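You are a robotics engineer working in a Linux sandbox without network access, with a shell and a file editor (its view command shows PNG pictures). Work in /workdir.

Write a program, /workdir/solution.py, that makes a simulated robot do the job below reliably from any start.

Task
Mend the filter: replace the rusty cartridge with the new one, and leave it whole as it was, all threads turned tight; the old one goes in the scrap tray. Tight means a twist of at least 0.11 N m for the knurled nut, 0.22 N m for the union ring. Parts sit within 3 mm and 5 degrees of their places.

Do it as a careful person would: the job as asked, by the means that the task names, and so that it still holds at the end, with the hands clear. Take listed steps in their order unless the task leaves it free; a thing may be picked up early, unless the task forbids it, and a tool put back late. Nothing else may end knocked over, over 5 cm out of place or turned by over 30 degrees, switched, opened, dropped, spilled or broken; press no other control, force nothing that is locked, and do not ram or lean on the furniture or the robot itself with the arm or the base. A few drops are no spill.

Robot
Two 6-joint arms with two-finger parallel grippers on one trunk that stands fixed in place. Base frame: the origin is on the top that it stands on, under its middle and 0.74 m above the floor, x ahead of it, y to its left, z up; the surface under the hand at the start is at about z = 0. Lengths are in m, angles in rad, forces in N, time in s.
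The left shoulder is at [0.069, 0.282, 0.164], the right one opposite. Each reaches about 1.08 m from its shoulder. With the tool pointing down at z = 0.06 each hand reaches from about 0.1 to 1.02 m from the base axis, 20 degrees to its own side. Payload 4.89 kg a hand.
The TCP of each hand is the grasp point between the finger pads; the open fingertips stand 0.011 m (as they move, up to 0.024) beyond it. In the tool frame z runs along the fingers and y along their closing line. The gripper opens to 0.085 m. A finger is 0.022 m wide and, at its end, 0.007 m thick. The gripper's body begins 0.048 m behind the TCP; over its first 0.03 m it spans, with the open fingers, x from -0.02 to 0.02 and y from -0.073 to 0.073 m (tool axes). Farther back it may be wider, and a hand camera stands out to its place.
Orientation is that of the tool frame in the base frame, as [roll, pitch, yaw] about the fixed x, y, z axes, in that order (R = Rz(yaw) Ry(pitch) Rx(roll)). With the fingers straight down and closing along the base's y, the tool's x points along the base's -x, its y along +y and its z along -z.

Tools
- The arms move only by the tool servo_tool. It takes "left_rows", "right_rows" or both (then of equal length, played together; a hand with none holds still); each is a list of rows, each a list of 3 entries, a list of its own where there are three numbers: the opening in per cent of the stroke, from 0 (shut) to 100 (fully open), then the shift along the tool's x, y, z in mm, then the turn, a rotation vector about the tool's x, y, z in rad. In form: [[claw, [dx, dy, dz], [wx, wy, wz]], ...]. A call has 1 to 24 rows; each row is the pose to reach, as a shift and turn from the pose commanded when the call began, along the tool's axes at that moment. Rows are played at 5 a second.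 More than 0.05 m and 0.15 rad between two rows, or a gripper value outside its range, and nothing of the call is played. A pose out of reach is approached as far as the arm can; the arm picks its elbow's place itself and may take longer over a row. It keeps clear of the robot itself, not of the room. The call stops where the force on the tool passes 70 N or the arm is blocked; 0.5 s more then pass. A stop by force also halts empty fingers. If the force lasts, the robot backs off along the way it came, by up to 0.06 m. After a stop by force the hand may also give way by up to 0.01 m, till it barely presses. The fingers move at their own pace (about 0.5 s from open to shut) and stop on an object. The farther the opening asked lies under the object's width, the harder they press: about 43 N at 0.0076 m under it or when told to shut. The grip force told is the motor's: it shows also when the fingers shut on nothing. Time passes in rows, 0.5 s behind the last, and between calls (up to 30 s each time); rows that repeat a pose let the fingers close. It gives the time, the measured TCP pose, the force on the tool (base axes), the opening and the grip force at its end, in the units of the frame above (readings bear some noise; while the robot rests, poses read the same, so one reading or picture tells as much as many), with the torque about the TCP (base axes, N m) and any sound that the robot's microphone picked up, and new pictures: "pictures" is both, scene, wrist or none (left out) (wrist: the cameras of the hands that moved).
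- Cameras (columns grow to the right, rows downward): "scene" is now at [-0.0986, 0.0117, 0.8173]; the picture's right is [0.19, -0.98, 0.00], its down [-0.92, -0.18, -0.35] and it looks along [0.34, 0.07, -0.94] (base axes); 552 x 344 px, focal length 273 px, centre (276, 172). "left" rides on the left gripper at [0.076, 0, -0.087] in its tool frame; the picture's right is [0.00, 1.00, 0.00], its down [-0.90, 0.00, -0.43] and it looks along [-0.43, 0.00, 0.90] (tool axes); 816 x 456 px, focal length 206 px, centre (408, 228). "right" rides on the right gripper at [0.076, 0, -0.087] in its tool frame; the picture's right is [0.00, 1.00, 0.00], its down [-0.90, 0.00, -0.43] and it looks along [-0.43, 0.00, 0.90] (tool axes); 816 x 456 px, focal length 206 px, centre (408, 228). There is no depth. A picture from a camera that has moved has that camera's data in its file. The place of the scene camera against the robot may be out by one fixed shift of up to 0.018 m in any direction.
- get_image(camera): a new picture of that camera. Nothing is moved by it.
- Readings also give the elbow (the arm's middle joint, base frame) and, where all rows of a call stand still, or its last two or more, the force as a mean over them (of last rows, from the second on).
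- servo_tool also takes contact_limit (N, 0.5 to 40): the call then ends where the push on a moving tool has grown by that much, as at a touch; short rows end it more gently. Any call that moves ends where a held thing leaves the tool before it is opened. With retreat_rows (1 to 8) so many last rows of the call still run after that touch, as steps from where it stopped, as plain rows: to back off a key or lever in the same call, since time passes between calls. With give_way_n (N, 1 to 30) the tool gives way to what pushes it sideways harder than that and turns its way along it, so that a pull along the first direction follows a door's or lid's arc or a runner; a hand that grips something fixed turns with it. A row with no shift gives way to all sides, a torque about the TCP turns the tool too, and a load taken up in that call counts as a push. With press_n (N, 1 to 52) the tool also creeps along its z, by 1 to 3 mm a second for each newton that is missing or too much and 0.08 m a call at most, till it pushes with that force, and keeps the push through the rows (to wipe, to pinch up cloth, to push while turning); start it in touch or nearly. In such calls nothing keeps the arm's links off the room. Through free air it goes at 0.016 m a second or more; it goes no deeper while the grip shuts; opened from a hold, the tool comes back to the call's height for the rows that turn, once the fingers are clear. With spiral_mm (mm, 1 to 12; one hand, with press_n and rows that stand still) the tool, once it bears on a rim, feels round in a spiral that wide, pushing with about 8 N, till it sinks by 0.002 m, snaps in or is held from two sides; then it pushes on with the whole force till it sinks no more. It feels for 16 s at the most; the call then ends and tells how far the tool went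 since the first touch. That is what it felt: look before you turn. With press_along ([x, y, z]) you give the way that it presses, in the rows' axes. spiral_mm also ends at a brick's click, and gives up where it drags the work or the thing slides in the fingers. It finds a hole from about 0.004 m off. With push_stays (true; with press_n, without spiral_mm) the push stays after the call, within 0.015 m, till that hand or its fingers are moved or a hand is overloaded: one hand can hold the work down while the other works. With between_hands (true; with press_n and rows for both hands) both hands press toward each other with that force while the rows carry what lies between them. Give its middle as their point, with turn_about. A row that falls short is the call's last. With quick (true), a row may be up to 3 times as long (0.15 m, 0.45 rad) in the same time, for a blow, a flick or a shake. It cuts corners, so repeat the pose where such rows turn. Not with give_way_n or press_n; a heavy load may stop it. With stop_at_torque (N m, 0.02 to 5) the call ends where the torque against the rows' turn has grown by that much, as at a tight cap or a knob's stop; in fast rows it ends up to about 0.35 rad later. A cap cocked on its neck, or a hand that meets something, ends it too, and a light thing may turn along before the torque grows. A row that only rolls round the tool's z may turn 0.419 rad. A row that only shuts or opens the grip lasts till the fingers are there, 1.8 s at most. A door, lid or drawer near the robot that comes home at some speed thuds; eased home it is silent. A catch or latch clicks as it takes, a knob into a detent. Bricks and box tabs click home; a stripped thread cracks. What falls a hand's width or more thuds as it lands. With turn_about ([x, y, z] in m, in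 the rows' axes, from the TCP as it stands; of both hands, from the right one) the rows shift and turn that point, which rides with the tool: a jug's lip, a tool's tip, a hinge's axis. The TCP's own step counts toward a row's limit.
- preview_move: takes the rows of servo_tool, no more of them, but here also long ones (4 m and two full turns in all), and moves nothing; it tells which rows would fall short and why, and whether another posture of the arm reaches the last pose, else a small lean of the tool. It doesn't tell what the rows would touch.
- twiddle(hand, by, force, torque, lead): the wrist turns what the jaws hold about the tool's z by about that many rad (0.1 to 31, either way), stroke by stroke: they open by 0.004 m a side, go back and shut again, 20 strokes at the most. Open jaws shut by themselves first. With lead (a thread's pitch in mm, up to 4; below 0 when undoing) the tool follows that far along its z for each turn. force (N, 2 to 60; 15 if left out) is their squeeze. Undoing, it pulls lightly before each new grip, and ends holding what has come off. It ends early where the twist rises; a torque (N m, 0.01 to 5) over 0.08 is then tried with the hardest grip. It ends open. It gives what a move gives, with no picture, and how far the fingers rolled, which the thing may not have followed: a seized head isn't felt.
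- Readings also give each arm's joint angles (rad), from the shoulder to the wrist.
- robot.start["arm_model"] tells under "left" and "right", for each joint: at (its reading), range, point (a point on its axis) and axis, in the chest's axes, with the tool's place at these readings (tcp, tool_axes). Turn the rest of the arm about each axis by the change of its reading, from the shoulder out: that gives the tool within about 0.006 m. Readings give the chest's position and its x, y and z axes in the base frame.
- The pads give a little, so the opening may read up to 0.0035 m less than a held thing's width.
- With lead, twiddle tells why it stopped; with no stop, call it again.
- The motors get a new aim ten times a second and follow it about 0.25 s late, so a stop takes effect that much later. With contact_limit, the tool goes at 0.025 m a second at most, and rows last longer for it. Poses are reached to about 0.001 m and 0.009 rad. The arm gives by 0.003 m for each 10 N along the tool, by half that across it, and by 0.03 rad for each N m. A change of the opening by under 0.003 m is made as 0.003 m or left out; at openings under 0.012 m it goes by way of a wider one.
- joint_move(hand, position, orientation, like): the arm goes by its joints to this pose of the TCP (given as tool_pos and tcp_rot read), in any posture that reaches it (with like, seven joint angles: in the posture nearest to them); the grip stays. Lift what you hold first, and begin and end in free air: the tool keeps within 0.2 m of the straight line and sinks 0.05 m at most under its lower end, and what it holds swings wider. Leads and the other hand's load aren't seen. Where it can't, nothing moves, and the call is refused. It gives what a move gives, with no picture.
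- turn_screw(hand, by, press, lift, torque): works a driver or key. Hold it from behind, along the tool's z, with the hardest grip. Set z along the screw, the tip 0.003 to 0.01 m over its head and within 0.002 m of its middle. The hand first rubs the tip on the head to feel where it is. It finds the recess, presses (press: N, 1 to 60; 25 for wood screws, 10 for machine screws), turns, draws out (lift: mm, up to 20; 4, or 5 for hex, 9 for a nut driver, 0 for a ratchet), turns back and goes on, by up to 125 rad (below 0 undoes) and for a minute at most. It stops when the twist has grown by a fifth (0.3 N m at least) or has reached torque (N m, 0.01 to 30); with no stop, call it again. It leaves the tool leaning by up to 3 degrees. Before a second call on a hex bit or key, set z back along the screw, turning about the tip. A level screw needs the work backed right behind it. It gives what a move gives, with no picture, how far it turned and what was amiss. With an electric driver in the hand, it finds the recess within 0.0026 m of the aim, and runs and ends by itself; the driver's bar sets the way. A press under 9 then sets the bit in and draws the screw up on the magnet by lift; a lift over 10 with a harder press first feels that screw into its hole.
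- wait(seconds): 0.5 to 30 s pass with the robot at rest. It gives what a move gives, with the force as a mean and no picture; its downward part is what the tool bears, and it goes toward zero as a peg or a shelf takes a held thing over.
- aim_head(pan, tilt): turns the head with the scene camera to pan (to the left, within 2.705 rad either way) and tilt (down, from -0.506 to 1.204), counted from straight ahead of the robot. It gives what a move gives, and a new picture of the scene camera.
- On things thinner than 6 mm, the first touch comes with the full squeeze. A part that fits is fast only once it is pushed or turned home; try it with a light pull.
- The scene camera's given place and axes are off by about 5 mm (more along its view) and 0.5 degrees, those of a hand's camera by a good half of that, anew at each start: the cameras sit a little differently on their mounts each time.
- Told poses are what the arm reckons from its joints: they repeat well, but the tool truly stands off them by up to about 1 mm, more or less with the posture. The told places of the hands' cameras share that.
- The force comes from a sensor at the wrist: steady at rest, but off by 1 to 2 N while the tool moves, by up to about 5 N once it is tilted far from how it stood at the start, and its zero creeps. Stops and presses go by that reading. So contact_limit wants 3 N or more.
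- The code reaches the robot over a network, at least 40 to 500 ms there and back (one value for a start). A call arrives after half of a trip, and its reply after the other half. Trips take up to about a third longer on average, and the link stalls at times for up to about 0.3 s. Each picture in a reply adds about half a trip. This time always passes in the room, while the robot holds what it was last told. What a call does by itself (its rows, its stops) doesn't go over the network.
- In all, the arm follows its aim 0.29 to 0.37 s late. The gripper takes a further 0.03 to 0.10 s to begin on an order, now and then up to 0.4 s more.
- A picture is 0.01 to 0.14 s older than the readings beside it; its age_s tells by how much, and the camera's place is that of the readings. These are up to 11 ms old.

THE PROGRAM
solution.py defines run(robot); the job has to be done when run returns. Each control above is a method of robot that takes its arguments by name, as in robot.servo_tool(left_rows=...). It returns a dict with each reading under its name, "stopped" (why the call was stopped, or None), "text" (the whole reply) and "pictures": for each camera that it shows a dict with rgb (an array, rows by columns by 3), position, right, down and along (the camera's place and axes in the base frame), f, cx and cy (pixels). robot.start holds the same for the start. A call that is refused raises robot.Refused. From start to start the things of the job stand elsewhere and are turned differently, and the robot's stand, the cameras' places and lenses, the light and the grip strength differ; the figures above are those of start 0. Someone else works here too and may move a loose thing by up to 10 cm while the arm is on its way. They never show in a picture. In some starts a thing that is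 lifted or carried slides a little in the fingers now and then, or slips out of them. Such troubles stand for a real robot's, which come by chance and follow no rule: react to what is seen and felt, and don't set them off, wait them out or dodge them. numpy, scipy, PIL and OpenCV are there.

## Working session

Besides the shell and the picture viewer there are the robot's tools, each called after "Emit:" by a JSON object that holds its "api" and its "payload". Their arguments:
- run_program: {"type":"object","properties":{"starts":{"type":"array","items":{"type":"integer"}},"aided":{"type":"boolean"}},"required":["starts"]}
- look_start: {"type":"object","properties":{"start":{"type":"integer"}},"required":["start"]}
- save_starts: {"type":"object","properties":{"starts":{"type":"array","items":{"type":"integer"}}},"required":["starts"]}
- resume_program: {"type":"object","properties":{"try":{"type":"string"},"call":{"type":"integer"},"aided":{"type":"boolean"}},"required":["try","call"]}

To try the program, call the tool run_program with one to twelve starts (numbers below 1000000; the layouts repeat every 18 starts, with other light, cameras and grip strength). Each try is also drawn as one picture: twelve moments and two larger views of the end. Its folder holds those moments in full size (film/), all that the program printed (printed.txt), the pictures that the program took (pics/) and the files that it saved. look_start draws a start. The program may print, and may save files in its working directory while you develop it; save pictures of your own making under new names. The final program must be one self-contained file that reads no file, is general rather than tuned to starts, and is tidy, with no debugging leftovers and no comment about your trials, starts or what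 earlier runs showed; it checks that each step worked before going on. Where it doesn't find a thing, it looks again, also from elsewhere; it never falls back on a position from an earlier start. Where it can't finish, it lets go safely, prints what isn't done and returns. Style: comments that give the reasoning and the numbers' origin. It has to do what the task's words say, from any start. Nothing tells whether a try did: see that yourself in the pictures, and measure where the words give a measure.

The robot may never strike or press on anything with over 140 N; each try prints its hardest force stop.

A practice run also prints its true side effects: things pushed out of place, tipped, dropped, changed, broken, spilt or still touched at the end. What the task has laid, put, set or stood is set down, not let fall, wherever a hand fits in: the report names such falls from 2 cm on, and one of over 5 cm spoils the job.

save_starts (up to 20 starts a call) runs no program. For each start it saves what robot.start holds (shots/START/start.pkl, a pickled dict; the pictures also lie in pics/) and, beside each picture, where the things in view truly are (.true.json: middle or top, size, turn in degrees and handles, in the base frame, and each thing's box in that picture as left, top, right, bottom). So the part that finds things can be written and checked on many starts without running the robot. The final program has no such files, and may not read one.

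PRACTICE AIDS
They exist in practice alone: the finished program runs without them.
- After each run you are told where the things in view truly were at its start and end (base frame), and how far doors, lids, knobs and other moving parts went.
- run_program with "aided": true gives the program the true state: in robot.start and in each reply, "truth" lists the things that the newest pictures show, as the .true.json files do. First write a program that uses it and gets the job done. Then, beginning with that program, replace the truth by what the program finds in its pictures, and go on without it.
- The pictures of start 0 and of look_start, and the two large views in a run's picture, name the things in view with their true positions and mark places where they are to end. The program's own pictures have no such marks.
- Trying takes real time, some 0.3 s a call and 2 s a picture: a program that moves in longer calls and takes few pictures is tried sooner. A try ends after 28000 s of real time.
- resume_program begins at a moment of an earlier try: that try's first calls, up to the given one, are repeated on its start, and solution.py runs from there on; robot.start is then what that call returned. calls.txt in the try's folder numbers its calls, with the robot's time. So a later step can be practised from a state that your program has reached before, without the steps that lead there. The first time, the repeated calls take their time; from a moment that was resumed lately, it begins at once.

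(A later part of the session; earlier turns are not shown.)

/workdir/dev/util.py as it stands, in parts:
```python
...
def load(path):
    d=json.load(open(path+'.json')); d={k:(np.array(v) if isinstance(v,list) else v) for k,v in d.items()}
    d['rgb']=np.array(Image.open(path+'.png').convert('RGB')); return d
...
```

```bash
cd /workdir && sed -n 370,730p dev/p_job.py
```

```text
    def carry(self, part, foot):
        self.travel(foot + (part.grip + 0.045) * UP, self.best_yaw(part, foot)[0])

    def leave_standing(self, part, foot):
        foot = np.array([*self.hand.pos[:2], foot[2]])
        self.release()
        view = self.look()
        self.rise(HOVER + 0.02)
        if not self.locate(part, view, foot, foot[2]):
            raise Setback(f'the {part.name} is not where it was set down')
        # It stands where it was held, so the difference is the camera's. Taken up the same way,
        # it will sit in the fingers as it did when it came off the rod.
        off = self.places[part][0] - foot
        if np.linalg.norm(off) < 0.0025:
            self.bias[part] = off @ self.hand.rot

    def set_aside(self, part):
        for _ in range(4):
            foot = self.free_spot(part)
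            self.carry(part, foot)
            self.look()
            if min(solid((foot + 0.004 * UP)[None])[0] for solid in self.solids()) > part.shape.radius + 0.015:
                if self.lower(part, foot):
                    return self.leave_standing(part, foot)
                self.rise(0.03)
                self.bare = self.bare[np.linalg.norm(self.bare - foot, axis=1) > 0.06]
        raise Stuck(f'the {part.name} can not be set down')

    def scrap(self):
        """Stand the rusty cartridge in the tray, where it is least in the way of turning the ring."""
        def merit(foot):
            return (self.sector(RING_THREAD, [post(foot, OLD.shape.radius, OLD.height + TRAY_FLOOR)])[0]
                    + 20 * min(self.best_yaw(OLD, foot)[1], 0.015) - np.linalg.norm(foot[:2] - self.tray[:2]))

        def over_tray(foot):
            if not self.see_tray(self.look(), near=True):
                self.rise(0.05)
                if not any(self.see_tray(view) for view in self.lookouts()):
                    raise Stuck('the tray is nowhere to be seen')
                return False
            return self.in_tray(foot, OLD.shape.radius + 0.006)

        for _ in range(5):
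            turn = Rotation.from_euler('z', self.tray[2]).as_matrix()
            foot = max([*self.tray[:2], TRAY_FLOOR] + grid([0, 0, 0], [0.033, 0.023, 0], [0.033, 0.023, 1]) @ turn.T,
                       key=merit)
            self.carry(OLD, foot)
            # The tray is loose too: see that it is still there before lowering and before letting go.
            if over_tray(foot):
                if self.lower(OLD, foot) and over_tray(foot):
                    return self.leave_standing(OLD, foot)
                self.rise(0.05)
        raise Setback('the rusty cartridge could not be set in the tray')

    def over_rod(self, part):
        """The TCP's place at which the held part's lowest point is well above the rod and the nut."""
        return self.axis + (ROD_TOP + 0.022 + part.grip + (RING_HANGS if part is BOWL else 0)) * UP

    def lift_off(self, part):
        if part is not NUT:
            seat = self.axis + (part.seat + part.grip) * UP
            self.travel(self.axis + (part.seat + part.height + 0.05) * UP,
                        self.best_yaw(part, self.axis + part.seat * UP)[0], part.width + WIDE)
            if self.move(seat, step=0.02, contact_limit=5):
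                raise Setback(f'the fingers met something at the {part.name}')
            self.settle(seat)
        self.grip(part)
        self.draw_off(part)

    def draw_off(self, part):
        """Lift the held part off the filter, gently at first in case a thread still has it."""
        if self.move(self.hand.pose.place + 0.016 * UP, step=0.004, contact_limit=12, loaded=True):
            self.release()
            raise Setback(f'the {part.name} is still fast')
        self.seated.remove(part)
        self.move(np.array([*self.axis[:2], max(self.over_rod(part)[2], self.hand.pos[2])]), step=0.02)

    def slide(self, part, before=0.0):
        """How far below its usual place the held part is seen, counted from before."""
        hangs = part.grip - part.shape.height / 2 + (RING_HANGS if part is BOWL else 0)
        view = self.look()
        centres = self.hand.pos - np.arange(-0.005, 0.025, 0.001)[:, None] * UP - hangs * UP
        centre = sharpen([view], [(part.shape, 0.0)], centres[view.match(part.shape, centres, UP).argmax()], UP, UP[None])
        return self.hand.pos[2] - hangs - centre[2] - before

    def put_on(self, part):
        """Bring a part from the table down over the rod to its seat, and let go of it there."""
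        self.fetch(part)
        # The ring drops onto the bowl's flange only once that is lifted.
        before = self.slide(part) + (RING_HANGS if part is BOWL else 0)
        self.rise(0.03)
        yaw = self.sector(NUT_THREAD)[2] if part is NUT else self.best_yaw(part, self.axis + part.seat * UP)[0]
        self.travel(self.over_rod(part), yaw)
        slid = max(0.0, self.slide(part, before))
        # The nut comes to rest on the start of its thread, only 0.004 down the rod's chamfered end.
        # The other parts, if they catch at all, do so farther from their seats.
        seat = part.seat + part.grip + slid + (TRAVEL if part is NUT else 0)
        near = 0.0028 if part is NUT else 0.005
        self.settle(self.over_rod(part) + (slid - 0.012) * UP)
        for attempt in range(3):
            if attempt:
                self.go([self.hand.pose] * 2, loaded=True, press_n=6, spiral_mm=2 + attempt)
            self.move(np.array([*self.hand.pose.place[:2], seat - 0.008]), step=0.0025 if part is NUT else 0.004,
                      contact_limit=4 if part in (NUT, DISC) else 8, loaded=True)
            if self.hand.pos[2] < seat + near:
                break
        self.seated.append(part)
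        if self.hand.pos[2] >= seat + near or part is NUT and not self.start_nut(slid):
            self.draw_off(part)
            raise Setback(f'the {part.name} does not go onto its seat')
        self.release()
        self.withdraw()

    # -- threads

    def on_thread(self, thread, yaw, z, gap, back=0.0):
        place = self.axis + z * UP - attitude(yaw, thread.tilt) @ thread.point - back * heading(yaw)
        return Pose(place, yaw, thread.tilt, gap)

    def way_in(self, thread, yaw, z):
        """Poses from above down to a thread. At the ring the open fingers come down astride the bowl,
        a little drawn back so that the gripper's body passes its top."""
        if thread.tilt == 0:
            return [self.on_thread(thread, yaw, z + rise, thread.width + WIDE) for rise in (0.03, 0.0)]
        return [self.on_thread(thread, yaw, height, STROKE, back) for height, back in ((0.25, 0.02), (0.13, 0.02), (z, 0))]

    def sector(self, thread, extra=()):
        """The longest and roomiest range of yaw for strokes on a thread: (merit, low, high)."""
        yaws = swivel(self.axis)[0] + np.linspace(*thread.yaws, 37)
        poses = [pose for yaw in yaws for pose in self.way_in(thread, yaw, thread.z)]
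        room = clearance(self.solids(stack=False) + list(extra), poses).reshape(len(yaws), -1).min(axis=1)
        return max([(yaws[j] - yaws[i] + 10 * min(room[i:j + 1].min(), 0.035), yaws[i], yaws[j])
                    for j in range(len(yaws)) for i in range(j)
                    if 0.55 < yaws[j] - yaws[i] < thread.sweep + 1e-6 and room[i:j + 1].min() > 0.01],
                   default=(0.0, None, None))

    def level(self, thread, more=0.0):
        """The height at which a thread is gripped, now or after so many more turns of undoing."""
        return thread.z + np.clip((self.undone[thread.name] + more) * thread.pitch, 0, TRAVEL)

    def approach(self, thread, yaw):
        if yaw is None:
            raise Stuck(f'there is no room to turn the {thread.name}')
        above, *poses = self.way_in(thread, yaw, self.level(thread))
        self.travel(above.place, yaw, above.gap)
        self.move(tilt=thread.tilt)
        for pose in poses:
            if self.move(pose.place, step=0.02, contact_limit=8):
                raise Setback(f'the hand met something on its way to the {thread.name}')

    def withdraw(self):
        """Open the hand and take it up and away from wherever it is."""
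        pose = self.hand.pose
        self.move(gap=STROKE if pose.tilt else min(STROKE, self.hand.width + AJAR), hold=1)
        if pose.tilt:
            self.move(pose.place + 0.063 * UP - 0.02 * np.sign(pose.tilt) * heading(pose.yaw))
        self.move(np.array([*self.hand.pose.place[:2], max(0.25, self.hand.pose.place[2])]))
        self.move(tilt=0.0)

    def stroke(self, thread, yaw, z, pace, gap=None, **options):
        """Swing the hand about the filter's axis to a yaw, while its point there goes to height z."""
        start = self.hand.pose
        from_z = (start.place + attitude(start.yaw, thread.tilt) @ thread.point)[2]
        count = max(1, int(np.ceil(abs(yaw - start.yaw) / pace - 1e-9)))
        poses = [self.on_thread(thread, start.yaw + s * (yaw - start.yaw), from_z + s * (z - from_z), gap or start.gap)
                 for s in np.arange(1, count + 1) / count]
        return self.go([start._replace(gap=gap)] + poses if gap else poses, loaded=not gap, **options)

    def swing_back(self, thread, yaw):
        self.stroke(thread, yaw, self.level(thread), thread.pace, gap=thread.width + AJAR)

    def turn(self, thread, yaw, pace, push=0.0, **options):
        """A stroke with the fingers shut, following the pitch, or leading it by a push."""
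        start = self.hand.pose.yaw
        stopped = self.stroke(thread, yaw, self.level(thread, (yaw - start) / TURN) - push, pace, **options)
        self.undone[thread.name] += (self.hand.pose.yaw - start) / TURN
        return stopped

    def is_fast(self):
        """A light pull of 0.004, which the arm's give makes 13 N: what is loose follows it."""
        place, before = self.hand.pose.place, self.hand.pos[2]
        self.move(np.array([*place[:2], before + 0.004]), hold=1, loaded=True)
        fast = self.hand.pos[2] - before < 0.0018
        self.move(place, loaded=True)
        return fast

    def undo(self, thread):
        """Turn anticlockwise till the thread lets go; ends with the fingers shut on it."""
        _, low, high = self.sector(thread)
        self.approach(thread, low)
        full = TRAVEL / thread.pitch
        while self.undone[thread.name] < full + 3:
            self.shut(thread)
            self.turn(thread, high, thread.pace)
            if self.undone[thread.name] > full and not self.is_fast():
                self.undone[thread.name] = full
                return
            self.swing_back(thread, low)
        self.undone[thread.name] = full - 1
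        raise Setback(f'the {thread.name} does not come free')

    def start_nut(self, slid):
        """Loose on the rod's end the nut could fall, so it is turned on before the fingers open."""
        thread = NUT_THREAD._replace(point=(0, 0, NUT_THREAD.point[2] + slid))
        self.turn(thread, self.sector(thread)[1], thread.pace, push=0.001, stop_at_torque=thread.firm)
        if self.is_fast():
            return True
        self.undone[thread.name] = TRAVEL / thread.pitch
        return False

    def torque_up(self, thread):
        """Tighten in small steps from a fresh grip; returns whether the twist was reached.
        The readings chatter, so one alone counts for nothing. The sensor's zero shifts with the
        hand's attitude, so it is read with open fingers both before and after."""
        self.move(hold=1)
        zero, twists = self.hand.twist(self.axis), []
        self.shut(thread)
        while len(twists) < 12 and sum(twist - zero > thread.firm for twist in twists) < 2:
            self.turn(thread, self.hand.pose.yaw - thread.nudge, thread.nudge)
            twists.append(self.hand.twist(self.axis))
        self.move(gap=thread.width + AJAR, hold=2)
        return sorted(twists[-4:])[-2] - self.hand.twist(self.axis) > 1.4 * thread.twist

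    def do_up(self, thread):
        """Turn clockwise till tight; returns whether that came where the thread should end."""
        _, low, high = self.sector(thread)
        name, full, misses = thread.name, TRAVEL / thread.pitch, 0
        taken = self.undone[name] < full - 0.5
        self.approach(thread, high)
        while self.undone[name] > -3 and misses < 3:
            self.shut(thread)
            # A stop takes effect 0.3 s late, so the seat is neared in slow strokes. They are also
            # kept short, for over a whole one the sensor's zero shifts by as much as the twist.
            running = self.undone[name] - (high - low) / TURN > 0.2
            pace, end = (thread.pace, low) if running else (thread.slow, max(low, high - 14 * thread.slow))
            stopped = self.turn(thread, end, pace, push=0.0 if taken else 0.001,
                                stop_at_torque=thread.firm * (1.4 if running else 0.8))
            if not taken and self.undone[name] < full - 0.3:
                taken = self.is_fast()
                if not taken:
                    self.undone[name], misses = full, misses + 1
            self.swing_back(thread, high)
            if stopped:
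                if self.torque_up(thread):
                    # Tight while still more than 0.002 short of its seat means cross-threaded.
                    return self.undone[name] * thread.pitch < 0.002
                self.swing_back(thread, high)
        return False

    # -- steps

    def remove(self, part):
        if part in self.seated:
            if part is BOWL:
                if self.sector(RING_THREAD)[1] is None and NEW in self.places:
                    self.fetch(NEW)
                    self.rise(0.03)
                    self.set_aside(NEW)
                self.undo(RING_THREAD)
                self.withdraw()
            if part is NUT:
                disc = DISC.seat + DISC.height / 2
                face = NUT.seat + NUT.height + self.level(NUT_THREAD) - NUT_THREAD.z
                self.centre_on_filter([(DISC.shape, 0.0), (NUT_FACE, face - disc)], disc, (0.215, 0.195), 0.004)
                self.undo(NUT_THREAD)
            self.lift_off(part)
        elif part is OLD and not self.in_tray(self.places[OLD][0] + OLD.height / 2 * self.places[OLD][1], 0.01):
            self.fetch(OLD)
            self.rise(0.03)
        if self.held is OLD:
            self.scrap()
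        elif self.held:
            self.set_aside(part)

    def install(self, part):
        if part not in self.seated:
            self.put_on(part)
        self.check_on_filter(part)
        if part in THREADS:
            if part is BOWL:
                self.see_scrap()
            tight = self.do_up(THREADS[part])
            self.withdraw()
            if not tight:
                self.remove(part)
                raise Setback(f'the {THREADS[part].name} did not run down its thread')

    def check_on_filter(self, part):
        """Look for a part on the filter, from a second side if need be."""
        for yaw in (np.pi / 2, 0.0):
            self.travel(self.axis + 0.24 * UP, yaw, 0.06)
            if self.on_filter(part, self.look()):
                return
        raise Setback(f'the {part.name} is not seen on the filter')

    def see_scrap(self):
        """Look again at the tray and the rusty cartridge, which may have been moved."""
        for view in self.lookouts():
            if self.see_tray(view) and self.locate(OLD, view, self.tray, TRAY_FLOOR):
                return
        self.take_stock()

    def finish(self):
        self.see_scrap()
        self.remove(OLD)
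        self.withdraw()

    def recover(self):
        """Get the hand free and clear, then look for all that is loose: what falls may knock things."""
        if self.held:
            if self.held in self.seated:
                self.release()
            else:
                self.rise(0.03)
                self.set_aside(self.held)
        self.withdraw()
        if self.bare is not None:
            self.take_stock()

    def attempt(self, step, *parts):
        upset = False
        for _ in range(6):
            try:
                if upset:
                    self.recover()
                return step(*parts)
            except Setback as setback:
                print(f'Setback: {setback}.')
                upset = True
        raise Stuck('too many setbacks')

    def let_go(self):
        """Leave things safe: a held part is set down before the fingers open."""
        if self.held:
            try:
                self.set_aside(self.held)
            except (Setback, Stuck):
                if self.held:
                    self.move(np.array([*self.hand.pos[:2], self.held.grip - 0.008]), step=0.004, contact_limit=4)
        self.held, self.load = None, []
        self.withdraw()


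def run(robot):
    job = Job(robot)
    steps = [('find the things on the table', job.survey)]
    steps += [(f'take off the {part.name}', job.remove, part) for part in (BOWL, NUT, DISC, OLD)]
    steps += [(f'fit the {part.name}', job.install, part) for part in (NEW, DISC, NUT, BOWL)]
    steps += [('see that the rusty cartridge is in the tray', job.finish)]
    for index, (text, *step) in enumerate(steps):
        try:
            job.attempt(*step)
        except Stuck as reason:
            print(f'Giving up: {reason}. Not done: ' + '; '.join(left[0] for left in steps[index:]) + '.')
            try:
                job.let_go()
            except Setback as trouble:
                print(f'The hand could not be taken clear: {trouble}.')
            return
        print(f'Done: {text}.')
```

```bash
cd /workdir; cat dev/shim.py dev/inject.py dev/mkinject.py dev/lg.sh dev/rep.py dev/tr.py dev/pic.py; ls; ls runs 2>/dev/null | tail -30
```

```text
# ======================= DEV SHIM (not in the final program) =======================
import pickle as _pk, traceback as _tb, time as _time, functools as _ft
np.set_printoptions(precision=4, suppress=True, linewidth=200)
_LOG = open('log.txt', 'w')
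_ST = {'n': 0, 'depth': 0, 't': 0.0, 'truth': {}, 'pic': 0}
_NAMES = {'bowl': 'union ring', 'knurled nut': 'knurled nut', 'end disc': 'end disc', 'rusty cartridge': 'rusty cartridge', 'new cartridge': 'new cartridge'}
def _log(*a):
    print('  ' * _ST['depth'] + ' '.join(str(x) for x in a), file=_LOG, flush=True)
def _f(v, k=1000, d=1):
    return '[' + ' '.join(f'{k * x:.{d}f}' for x in v) + ']'
def _short(a):
    if isinstance(a, (Part, Thread)): return a.name
    if isinstance(a, View): return f'view{getattr(a, "no", "")}'
    if isinstance(a, np.ndarray): return _f(a.ravel()[:4])
    if isinstance(a, (float, np.floating)): return f'{a:.4f}'
    if isinstance(a, Shape): return a.colour
    if isinstance(a, (list, tuple)): return '(' + ','.join(_short(x) for x in a[:6]) + ')'
    if callable(a): return 'f'
    return str(a)[:40]
class _Logged:
    def __init__(self, robot):
        self._r, self.start, self.Refused = robot, robot.start, robot.Refused
        self._rec = open('replies.pkl', 'wb')
        self._save(robot.start)
    def _save(self, r):
        for t in r.get('truth') or []: _ST['truth'][t['name']] = dict(t, at=_ST['n'])
        _pk.dump({k: ({c: {a: b for a, b in p.items() if a != 'rgb'} for c, p in v.items()} if k == 'pictures' and v else v) for k, v in r.items()}, self._rec)
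        self._rec.flush()
    def __getattr__(self, name):
        fn = getattr(self._r, name)
        def call(**k):
            try:
                r = fn(**k)
            except self.Refused as e:
                _log('REFUSED', name, e, k); raise
            _ST['n'] += 1
            self._save(r)
            if name == 'get_image':
                _ST['pic'] += 1
                _log(f'#{_ST["n"]} picture {_ST["pic"]}')
                return r
            h = 'left' if 'left_rows' in k else 'right'
            rows = k.get(h + '_rows') or []
            opts = {a: (round(b, 3) if isinstance(b, float) else b) for a, b in k.items() if not a.endswith('_rows')}
            R = Rotation.from_euler('xyz', r[h + '_tcp_rot']).as_matrix()
            sound = [l for l in r['text'].split('\n') if 'sound' in l.lower() or 'heard' in l.lower()]
            _log(f'#{_ST["n"]} t{r["time"]:.1f} {h[0]}{len(rows)} {opts or ""} p{_f(r[h + "_tool_pos"])} yaw{np.arctan2(-R[0, 1], R[1, 1]):.3f} tilt{np.arccos(min(1, -R[2, 2])):.3f} w{1000 * r[h + "_grip_width"]:.1f}/{r[h + "_grip_force"]:.0f}',
                 f'F{_f(r.get(h + "_mean force") or r[h + "_contact_force"], 1)} Tz{r[h + "_ft_torque"][2]:.3f}', r['stopped'] or '', *sound)
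            _ST['t'] = r['time']
            return r
        return call
def _trace(cls, name, after=None, quiet=False):
    fn = getattr(cls, name) if cls else globals()[name]
    @_ft.wraps(fn)
    def wrapped(*a, **k):
        text = f'{name}(' + ', '.join([_short(x) for x in a[1 if cls else 0:]] + [f'{p}={_short(q)}' for p, q in k.items()]) + ')'
        if not quiet: _log(text)
        _ST['depth'] += not quiet; c = _time.process_time()
        try:
            out = fn(*a, **k)
        except (Setback, Stuck) as e:
            if not getattr(e, 'told', False): _log('!!', type(e).__name__, e); e.told = True
            raise
        finally:
            _ST['depth'] -= not quiet
        c = _time.process_time() - c
        if out is not None or quiet: _log((text if quiet else f'{name}') + ' ->', _short(out), f'cpu{c:.1f}' if c > 0.5 and quiet else '')
        if after: after(out, *a, **k)
        return out
    setattr(cls, name, wrapped) if cls else globals().__setitem__(name, wrapped)
def _after_locate(out, job, part, *a, **k):
    t = _ST['truth'].get(_NAMES[part.name])
    if out:
        foot, way = job.places[part]
        c = foot + way * part.shape.height / 2
        _log('  =', part.name, _f(c), '' if way is UP else f'LYING {_f(way, 1, 2)}', f'err {_f(c - t["centre"])} (truth#{t["at"]} tilt {t["tilt"]})' if t else '')
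def _after_axis(out, job, *a, **k):
    t = _ST['truth'].get('rusty cartridge')
    _log('  = axis', _f(job.axis), 'mount', _f(job.camera.mount), f'err {_f(job.axis[:2] - t["centre"][:2])}' if t else '')
def _after_tray(out, job, *a, **k):
    t = _ST['truth'].get('scrap tray')
    if out: _log('  = tray', _f(job.tray[:2]), f'{np.degrees(job.tray[2]):.0f}', f'err {_f(job.tray[:2] - (t.get("top") or t["centre"])[:2])} yaw {t["yaw"]}' if t else '')
_look = Bench.look
def _look2(self):
    v = _look(self); v.no = _ST['pic']; return v
Bench.look = _look2
for _n in ('travel', 'fold_left_arm', 'survey', 'take_stock'): _trace(Bench, _n)
for _n in ('free_spot', 'on_filter', 'see_ports'): _trace(Bench, _n, quiet=True)
_trace(Bench, 'centre_on_filter', _after_axis); _trace(Bench, 'locate', _after_locate, True); _trace(Bench, 'see_tray', _after_tray, True)
for _n in ('fetch', 'stand_clear', 'draw_off', 'start_nut', 'check_on_filter', 'lower', 'leave_standing', 'set_aside', 'scrap', 'lift_off', 'slide', 'put_on', 'approach', 'withdraw', 'is_fast',
           'undo', 'torque_up', 'do_up', 'remove', 'install', 'see_scrap', 'finish', 'recover', 'let_go'):
    if hasattr(Job, _n): _trace(Job, _n)
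for _n in ('seek_leaflet', 'seek_tray'): _trace(None, _n, quiet=True)
_seek = seek
def seek(*a, **k):
    out = _seek(*a, **k)
    if out[0] > 0.2 and a[3][2] > 0.5: _log('  seek', a[1][0][0].colour, f'{out[0]:.2f}', _f(out[1]))
    return out
_turn = Job.turn
def _turn2(self, thread, *a, **k):
    out = _turn(self, thread, *a, **k)
    _log(f'    undone {self.undone[thread.name]:.2f} twist {self.hand.twist(self.axis):.3f}')
    return out
Job.turn = _turn2
_tq = Job.torque_up
def _tq2(self, thread):
    out = _tq(self, thread); _log(f'    zero after {self.hand.twist(self.axis):.3f}'); return out
Job.torque_up = _tq2
_onf = Bench.on_filter
def _onf2(self, part, view):
    m = view.match; sc = []
    view.match = lambda *a: (sc.append(m(*a)), sc[-1])[1]
    out = _onf(self, part, view); del view.match; _log(f'    score {sc[0].max():.2f}'); return out
Bench.on_filter = _onf2
_run, _print = run, print
def run(robot):
    def quiet_print(*a, **k):
        if k: return _print(*a, **k)
        _log('>>', *a)
        if not str(a[0]).startswith('Done'): _print(f'#{_ST["n"]}', *a)
    globals()['print'] = quiet_print
    try:
        _run(_Logged(robot))
    except Exception:
        _log(_tb.format_exc()); _print(_tb.format_exc()[-700:])
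    _print(f'end #{_ST["n"]} t={_ST["t"]:.0f}')

_TAB, _PLAN = {0: [0.227, -0.025], 1: [0.139, -0.001], 2: [0.285, 0.224], 3: [0.277, -0.047], 4: [0.257, 0.015], 5: [0.054, -0.092], 6: [0.196, -0.003], 7: [0.121, 0.226], 8: [0.292, 0.163], 9: [0.256, 0.18], 10: [0.118, 0.159], 11: [0.067, -0.095], 12: [0.048, 0.163], 13: [0.216, -0.094], 14: [0.283, -0.035], 15: [0.078, 0.138], 16: [0.077, 0.067], 17: [0.282, 0.066]}, {0:[('bowl',1,0.5)],1:[('rusty',1,0.3)],2:[('new',1,0.55)],3:[('disc',2,0.55)],5:[('nut',1,0.35)],8:[('bowl',2,0.45)]}
_play, _cnt = Hand.play, {}
_go = Bench.go
def _go2(self, poses, **options):
    if 'layout' not in _ST:
        c = [t for t in self.robot.start['truth'] if t['name'] == 'new cartridge'][0]['centre'][:2]
        _ST['layout'] = min(_TAB, key=lambda k: np.hypot(_TAB[k][0] - c[0], _TAB[k][1] - c[1]))
    if self.held and options.get('quick') and len(poses) > 3:
        _cnt[self.held.name] = _cnt.get(self.held.name, 0) + 1
        for name, nth, frac in _PLAN.get(_ST['layout'], []):
            if name in self.held.name and nth == _cnt[self.held.name]:
                k = int(frac * len(poses)); _log('INJECT drop at row', k, _f(poses[k].place)); _print('inject', name)
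                poses = [p._replace(gap=self.held.width + 0.02) if k <= i <= k + 1 else p for i, p in enumerate(poses[:k + 2])]
                poses += [poses[-1]] * 3 + [poses[-1]._replace(gap=self.held.width - 0.01)] * 2
    return _go(self, poses, **options)
Bench.go = _go2
import json,sys
# mkinject.py "{layout: (part, nth carry, fraction)}" -> dev/inject.py : drops a part on purpose, to test the recovery
tab={}
for st in range(18):
    T={t['name']:t for t in json.load(open(f'/workdir/shots/{st}/pics/000_scene.true.json'))['things']}
    tab[st]=T['new cartridge']['centre'][:2]
open('/workdir/dev/inject.py','w').write(f'''
_TAB, _PLAN = {tab}, {sys.argv[1]}
_play, _cnt = Hand.play, {{}}
_go = Bench.go
def _go2(self, poses, **options):
    if 'layout' not in _ST:
        c = [t for t in self.robot.start['truth'] if t['name'] == 'new cartridge'][0]['centre'][:2]
        _ST['layout'] = min(_TAB, key=lambda k: np.hypot(_TAB[k][0] - c[0], _TAB[k][1] - c[1]))
    if self.held and options.get('quick') and len(poses) > 3:
        _cnt[self.held.name] = _cnt.get(self.held.name, 0) + 1
        for name, nth, frac in _PLAN.get(_ST['layout'], []):
            if name in self.held.name and nth == _cnt[self.held.name]:
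                k = int(frac * len(poses)); _log('INJECT drop at row', k, _f(poses[k].place)); _print('inject', name)
                poses = [p._replace(gap=self.held.width + 0.02) if k <= i <= k + 1 else p for i, p in enumerate(poses[:k + 2])]
                poses += [poses[-1]] * 3 + [poses[-1]._replace(gap=self.held.width - 0.01)] * 2
    return _go(self, poses, **options)
Bench.go = _go2
''')
#!/bin/sh
# lg.sh run from to  : compact log between call numbers
awk -v a="$2" -v b="$3" '{ if (match($0,/#[0-9]+ /) && $1 ~ /^#/) n=substr($1,2)+0; if (n>=a && n<=b) print }' /workdir/runs/$1/log.txt | sed "s/tilt0.00[0-9] //; s/^ *//; s/{'quick': True}/Q/; s/{'contact_limit': \([0-9]*\)}/CL\1/; s/{'stop_at_torque': \([0-9.]*\)}/ST\1/; s/stopped in row \([0-9]*\) (right hand): /STOP\1 /; s/the force on the tool //" | grep -v '^travel\|^withdraw' | cut -c1-${4:-130}
import pickle,sys
def replies(run):
    f=open(f'/workdir/runs/{run}/replies.pkl','rb'); out=[]
    while True:
        try: out.append(pickle.load(f))
        except EOFError: return out
if __name__=='__main__':
    R=replies(sys.argv[1])
    for n in sys.argv[2:]: print(R[int(n)]['text'][:900]); print('stopped=',R[int(n)]['stopped'])
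import sys; sys.path.insert(0,'/workdir/dev')
from rep import replies
R=replies(sys.argv[1]); last=None
for n,r in enumerate(R):
    for t in r.get('truth') or []:
        if sys.argv[2] in t['name'] and int(sys.argv[3])<=n<=int(sys.argv[4]):
            k=(t.get('centre'),t.get('tilt'),t.get('yaw'))
            if last is None or max(abs(a-b) for a,b in zip(k[0],last[0]))>0.004 or abs(k[1]-last[1])>3: print(n,k,end='; '); last=k
print()
import glob,sys
def pic(run,no): return sorted(glob.glob(f'/workdir/runs/{run}/pics/*right.png'))[no]
if __name__=='__main__': print(' '.join(pic(sys.argv[1],int(n)) for n in sys.argv[2:]))
dev
m0.png
m1.png
pics
runs
shots
solution.py
start0
v1.png
v2.png
010_start26
010_start27
010_start28
010_start29
011_start0
012_start0
013_start0
014_start0
014_start16
014_start7
015_start0
015_start1
015_start10
015_start15
015_start16
015_start4
015_start7
015_start9
016_start31
016_start33
016_start34
016_start35
016_start36
016_start37
016_start38
016_start39
016_start4
016_start41
016_start44
016_start7
```

```bash
cd /workdir && dev/lg.sh 016_start36 325 345 170; echo; for s in 31 33 34 35 36 39 44 7; do echo "== $s"; grep -n "torque_up ->\|zero after\|score" runs/016_start$s/log.txt | sed 's/^[0-9]*: *//' | tr '\n' ';'; echo; done
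```

```text
#325 t659.6 r2  p[197.8 144.6 72.7] yaw2.541 tilt0.873 w58.9/22 F[-3.7 -5.6 0.0] Tz-0.100 
#326 t662.5 r10 ST0.63 p[187.8 141.1 72.4] yaw1.317 tilt0.871 w58.9/22 F[-1.1 -3.8 -1.7] Tz0.040 
undone 0.47 twist 0.040
#327 t666.5 r11  p[198.8 145.0 72.3] yaw2.539 tilt0.873 w73.2/0 F[-1.0 -0.6 -2.0] Tz-0.130 
#328 t667.9 r2  p[197.4 145.1 72.4] yaw2.543 tilt0.873 w58.9/22 F[-4.6 -5.5 0.5] Tz-0.110 
#329 t670.9 r10 ST0.63 p[187.8 141.4 72.0] yaw1.315 tilt0.871 w58.9/22 F[-0.9 -1.2 0.8] Tz-0.010 
undone 0.27 twist -0.015
#330 t674.1 r11  p[198.2 145.6 71.8] yaw2.542 tilt0.871 w72.8/0 F[-0.6 -0.9 -1.9] Tz-0.120 
#331 t675.6 r2  p[197.5 145.2 72.1] yaw2.542 tilt0.871 w58.3/22 F[-4.2 -3.5 -0.4] Tz-0.160 
#332 t679.2 r14 ST0.36 p[192.5 141.7 72.1] yaw1.842 tilt0.873 w58.3/22 F[-4.2 -2.3 -1.5] Tz-0.010 
undone 0.16 twist -0.052
#333 t681.6 r7  p[198.8 145.1 71.4] yaw2.538 tilt0.873 w72.8/0 F[-1.5 -0.5 -1.6] Tz-0.130 
#334 t682.9 r2  p[198.2 144.4 71.4] yaw2.540 tilt0.872 w58.3/22 F[-1.1 -4.9 -1.1] Tz-0.130 
#335 t686.4 r14 ST0.36 p[193.5 140.9 71.6] yaw1.937 tilt0.867 w58.3/23 F[-2.7 -1.3 -2.4] Tz-0.480 STOP14 the torque grew by the amount asked; the commanded pose is now th
undone 0.06 twist -0.510
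#336 t688.5 r6  p[198.6 145.3 71.2] yaw2.558 tilt0.874 w72.8/0 F[-1.0 -0.9 -1.4] Tz-0.160 
torque_up(union ring)
#337 t689.7 r2  p[198.5 145.4 71.3] yaw2.540 tilt0.874 w72.8/0 F[-0.9 -1.1 -1.6] Tz-0.170 
#338 t690.8 r2  p[198.1 144.6 70.9] yaw2.542 tilt0.871 w58.3/12 F[-1.4 -2.1 -1.2] Tz-0.120 STOP2 passed its limit at 70 N (the readings are from after the stop); the comm
!! Setback the arm was stopped (STOP2 passed its limit at 70 N (the readings are from after the stop); the commanded pose is now the measured one)
>> Setback: the arm was stopped (STOP2 passed its limit at 70 N (the readings are from after the stop); the commanded pose is now the measured one).
recover()
#339 t692.2 r2  p[198.1 144.6 70.9] yaw2.544 tilt0.871 w85.3/0 F[-0.9 -1.0 -1.6] Tz-0.180 
#340 t693.7 r3  p[214.0 133.3 134.6] yaw2.541 tilt0.871 w85.3/0 F[-1.3 -0.6 -1.6] Tz-0.150 
#341 t695.3 r4  p[215.0 134.1 249.9] yaw2.541 tilt0.869 w85.3/0 F[-1.0 -0.9 -2.1] Tz-0.160 
#342 t697.5 r7  p[214.7 133.6 249.8] yaw2.543 w85.3/0 F[0.2 -0.5 0.2] Tz0.000 
take_stock()
#343 t699.2 r4 Q p[191.0 150.1 239.8] yaw1.570 w60.5/0 F[0.2 -0.4 0.2] Tz0.000 
#344 picture 41
on_filter(bowl, view41) -> True 
score 0.68
locate(rusty cartridge, view41) -> False 
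#345 t702.9 r10 Q p[240.0 -80.1 339.2] yaw0.002 w60.5/0 F[-0.6 0.1 0.1] Tz-0.010 

== 31
score 0.96;score 1.00;score 1.00;torque_up -> True ;zero after -0.020;score 0.62;torque_up -> False ;zero after 0.311;torque_up -> True ;zero after 0.153;
== 33
score 0.96;score 1.00;score 1.00;torque_up -> True ;zero after 0.010;score 0.64;torque_up -> True ;zero after -0.235;
== 34
score 1.00;score 1.00;score 1.00;torque_up -> True ;zero after 0.010;score 0.69;torque_up -> True ;zero after 0.091;
== 35
score 1.00;score 1.00;score 1.00;torque_up -> True ;zero after -0.020;score 0.63;torque_up -> True ;zero after -0.115;
== 36
score 1.00;score 0.09;score 1.00;score 1.00;score 1.00;torque_up -> True ;zero after -0.000;score 0.66;score 0.68;score 0.67;torque_up -> True ;zero after -0.174;
== 39
score 0.99;score 0.96;score 0.00;score 1.00;score 1.00;torque_up -> True ;zero after -0.010;score 0.63;torque_up -> True ;zero after -0.235;
== 44
score 0.99;score 1.00;score 1.00;torque_up -> True ;zero after 0.000;score 1.00;score 0.07;score 0.67;torque_up -> True ;zero after -0.148;
== 7
score 1.00;score 1.00;score 1.00;torque_up -> True ;zero after -0.040;score 0.64;torque_up -> True ;zero after 0.010;
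```

```bash
cd /workdir && ls runs/016_start36 runs/016_start36/film; python -c "
import json
print(json.dumps(json.load(open('shots/0/pics/000_scene.true.json')),indent=0)[:2500].replace('\n',' '))"
```

```text
runs/016_start36:
calls.txt
film
film.png
log.txt
pics
printed.txt
replies.pkl
solution.py

runs/016_start36/film:
00_0s.png
01_26s.png
02_67s.png
03_97s.png
04_127s.png
05_178s.png
06_231s.png
07_323s.png
08_402s.png
09_501s.png
10_690s.png
11_748s.png
{ "time_s": 0.0, "things": [ { "name": "new cartridge", "centre": [ 0.227, -0.025, 0.038 ], "size": [ 0.03, 0.03, 0.075 ], "yaw": -11.0, "tilt": 0, "foot_top_z": [ 0.0, 0.075 ], "box": [ 300, 155, 312, 173 ] }, { "name": "end disc", "centre": [ 0.19, 0.15, 0.15 ], "size": [ 0.034, 0.034, 0.009 ], "yaw": -90.0, "tilt": 0, "foot_top_z": [ 0.146, 0.155 ], "box": [ 237, 144, 250, 155 ] }, { "name": "filter bowl", "centre": [ 0.19, 0.15, 0.122 ], "size": [ 0.051, 0.051, 0.112 ], "yaw": -90.0, "tilt": 0, "foot_top_z": [ 0.066, 0.178 ], "box": [ 235, 138, 254, 167 ] }, { "name": "knurled nut", "centre": [ 0.19, 0.15, 0.161 ], "size": [ 0.023, 0.023, 0.012 ], "yaw": -90.0, "tilt": 0, "foot_top_z": [ 0.155, 0.167 ], "box": [ 239, 142, 248, 152 ] }, { "name": "union ring", "centre": [ 0.19, 0.15, 0.065 ], "size": [ 0.059, 0.059, 0.018 ], "yaw": -90.0, "tilt": 0, "foot_top_z": [ 0.056, 0.074 ], "box": [ 236, 153, 257, 171 ] }, { "name": "rusty cartridge", "centre": [ 0.19, 0.15, 0.109 ], "size": [ 0.03, 0.03, 0.075 ], "yaw": -90.0, "tilt": 0, "foot_top_z": [ 0.071, 0.146 ], "box": [ 239, 152, 252, 165 ] }, { "name": "scrap tray", "top": [ 0.21, -0.18, 0.004 ], "size": [ 0.12, 0.1 ], "yaw": -90.0 }, { "name": "leaflet", "centre": [ 0.436, 0.163, 0.133 ], "size": [ 0.42, 0.193, 0.265 ], "yaw": -87.0, "tilt": 0, "foot_top_z":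 [ 0.0, 0.265 ], "box": [ 184, 21, 339, 136 ] } ] }
```

```bash
cd /workdir && cat runs/016_start41/printed.txt | cut -c1-250; python dev/tr.py 016_start41 nut 0 2000; grep -n "Setback\|INJECT" runs/016_start41/log.txt | cut -c1-150 | head -20
```

```text
inject nut
#119 Setback: the knurled nut has slipped from the fingers.
#216 Setback: the knurled nut does not go onto its seat.
#248 Setback: a move was refused (row 1 steps farther than a row can; nothing moved).
#303 Setback: the knurled nut did not run down its thread.
#331 Setback: the knurled nut does not go onto its seat.
#369 Setback: the knurled nut does not go onto its seat.
#400 Setback: the knurled nut does not go onto its seat.
#400 Giving up: too many setbacks. Not done: fit the knurled nut; fit the bowl; see that the rusty cartridge is in the tray.
end #409 t=781
0 ([0.19, 0.05, 0.161], 0, -90.0); 104 ([0.19, 0.05, 0.165], 0, 139.0); 114 ([0.19, 0.05, 0.171], 1, 39.0); 115 ([0.19, 0.05, 0.167], 1, 39.0); 117 ([0.19, 0.05, 0.183], 1, 39.0); 118 ([0.19, 0.049, 0.194], 1, 39.0); 119 ([0.086, -0.098, 0.006], 180, -49.0); 205 ([0.087, -0.098, 0.037], 180, -49.0); 206 ([0.19, 0.048, 0.193], 179, 79.0); 208 ([0.19, 0.049, 0.18], 180, 79.0); 211 ([0.19, 0.05, 0.164], 180, 80.0); 213 ([0.19, 0.048, 0.171], 180, 113.0); 214 ([0.19, 0.049, 0.167], 176, 115.0); 215 ([0.19, 0.048, 0.182], 176, 115.0); 216 ([0.19, 0.048, 0.194], 176, 115.0); 217 ([0.19, 0.048, 0.224], 176, 115.0); 218 ([0.169, -0.1, 0.052], 176, -60.0); 220 ([0.169, -0.099, 0.006], 180, -59.0); 242 ([0.168, -0.099, 0.036], 180, -58.0); 243 ([0.188, 0.049, 0.193], 180, 72.0); 245 ([0.189, 0.048, 0.181], 179, 73.0); 246 ([0.189, 0.049, 0.171], 179, 73.0); 247 ([0.19, 0.05, 0.161], 180, 73.0); 264 ([0.19, 0.049, 0.165], 180, 110.0); 265 ([0.19, 0.049, 0.161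], 180, 110.0); 269 ([0.19, 0.049, 0.165], 180, 149.0); 270 ([0.19, 0.05, 0.161], 180, 149.0); 274 ([0.19, 0.049, 0.165], 180, -178.0); 275 ([0.19, 0.05, 0.161], 180, -178.0); 293 ([0.19, 0.049, 0.165], 180, 148.0); 294 ([0.19, 0.049, 0.161], 180, 148.0); 296 ([0.19, 0.049, 0.177], 180, 148.0); 297 ([0.19, 0.049, 0.187], 180, 148.0); 298 ([0.169, -0.102, 0.045], 180, 18.0); 300 ([0.171, -0.1, 0.006], 180, 18.0); 322 ([0.171, -0.101, 0.036], 180, 18.0); 323 ([0.192, 0.05, 0.193], 180, 148.0); 325 ([0.191, 0.05, 0.181], 180, 148.0); 326 ([0.191, 0.05, 0.166], 180, 148.0); 328 ([0.191, 0.05, 0.171], 180, -178.0); 329 ([0.191, 0.05, 0.166], 180, -178.0); 330 ([0.191, 0.05, 0.182], 180, -178.0); 331 ([0.191, 0.05, 0.194], 180, -178.0); 332 ([0.191, 0.05, 0.224], 180, -178.0); 333 ([0.17, -0.101, 0.048], 180, 17.0); 335 ([0.17, -0.101, 0.006], 180, 17.0); 359 ([0.17, -0.102, 0.036], 180, 17.0); 360 ([0.191, 0.05, 0.193], 180, 148.0); 362 ([0.19, 0.049, 0.181], 180, 148.0); 364 ([0.191, 0.05, 0.161], 180, 148.0); 365 ([0.19, 0.049, 0.165], 180, -179.0); 366 ([0.19, 0.049, 0.169], 180, -178.0); 367 ([0.19, 0.05, 0.165], 180, -178.0); 368 ([0.19, 0.049, 0.181], 180, -178.0); 369 ([0.19, 0.049, 0.193], 180, -178.0); 370 ([0.19, 0.049, 0.223], 180, -178.0); 371 ([0.169, -0.101, 0.05], 180, 17.0); 373 ([0.169, -0.1, 0.006], 180, 17.0); 391 ([0.169, -0.101, 0.036], 180, 16.0); 392 ([0.191, 0.049, 0.19], 180, 147.0); 394 ([0.191, 0.049, 0.179], 180, 147.0); 395 ([0.191, 0.05, 0.161], 180, 147.0); 397 ([0.19, 0.049, 0.167], 180, -179.0); 399 ([0.19, 0.049, 0.179], 180, -179.0); 400 ([0.19, 0.049, 0.19], 180, -179.0); 401 ([0.169, -0.101, 0.045], 180, 16.0); 403 ([0.17, -0.101, 0.006], 180, 16.0); 
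202:      INJECT drop at row 4 [179.0 -33.8 211.3]
204:      !! Setback the knurled nut has slipped from the fingers
205:>> Setback: the knurled nut has slipped from the fingers.
418:    !! Setback the knurled nut does not go onto its seat
419:>> Setback: the knurled nut does not go onto its seat.
501:      !! Setback a move was refused (row 1 steps farther than a row can; nothing moved)
502:>> Setback: a move was refused (row 1 steps farther than a row can; nothing moved).
620:  !! Setback the knurled nut did not run down its thread
621:>> Setback: the knurled nut did not run down its thread.
694:    !! Setback the knurled nut does not go onto its seat
695:>> Setback: the knurled nut does not go onto its seat.
789:    !! Setback the knurled nut does not go onto its seat
790:>> Setback: the knurled nut does not go onto its seat.
873:    !! Setback the knurled nut does not go onto its seat
874:>> Setback: the knurled nut does not go onto its seat.
```

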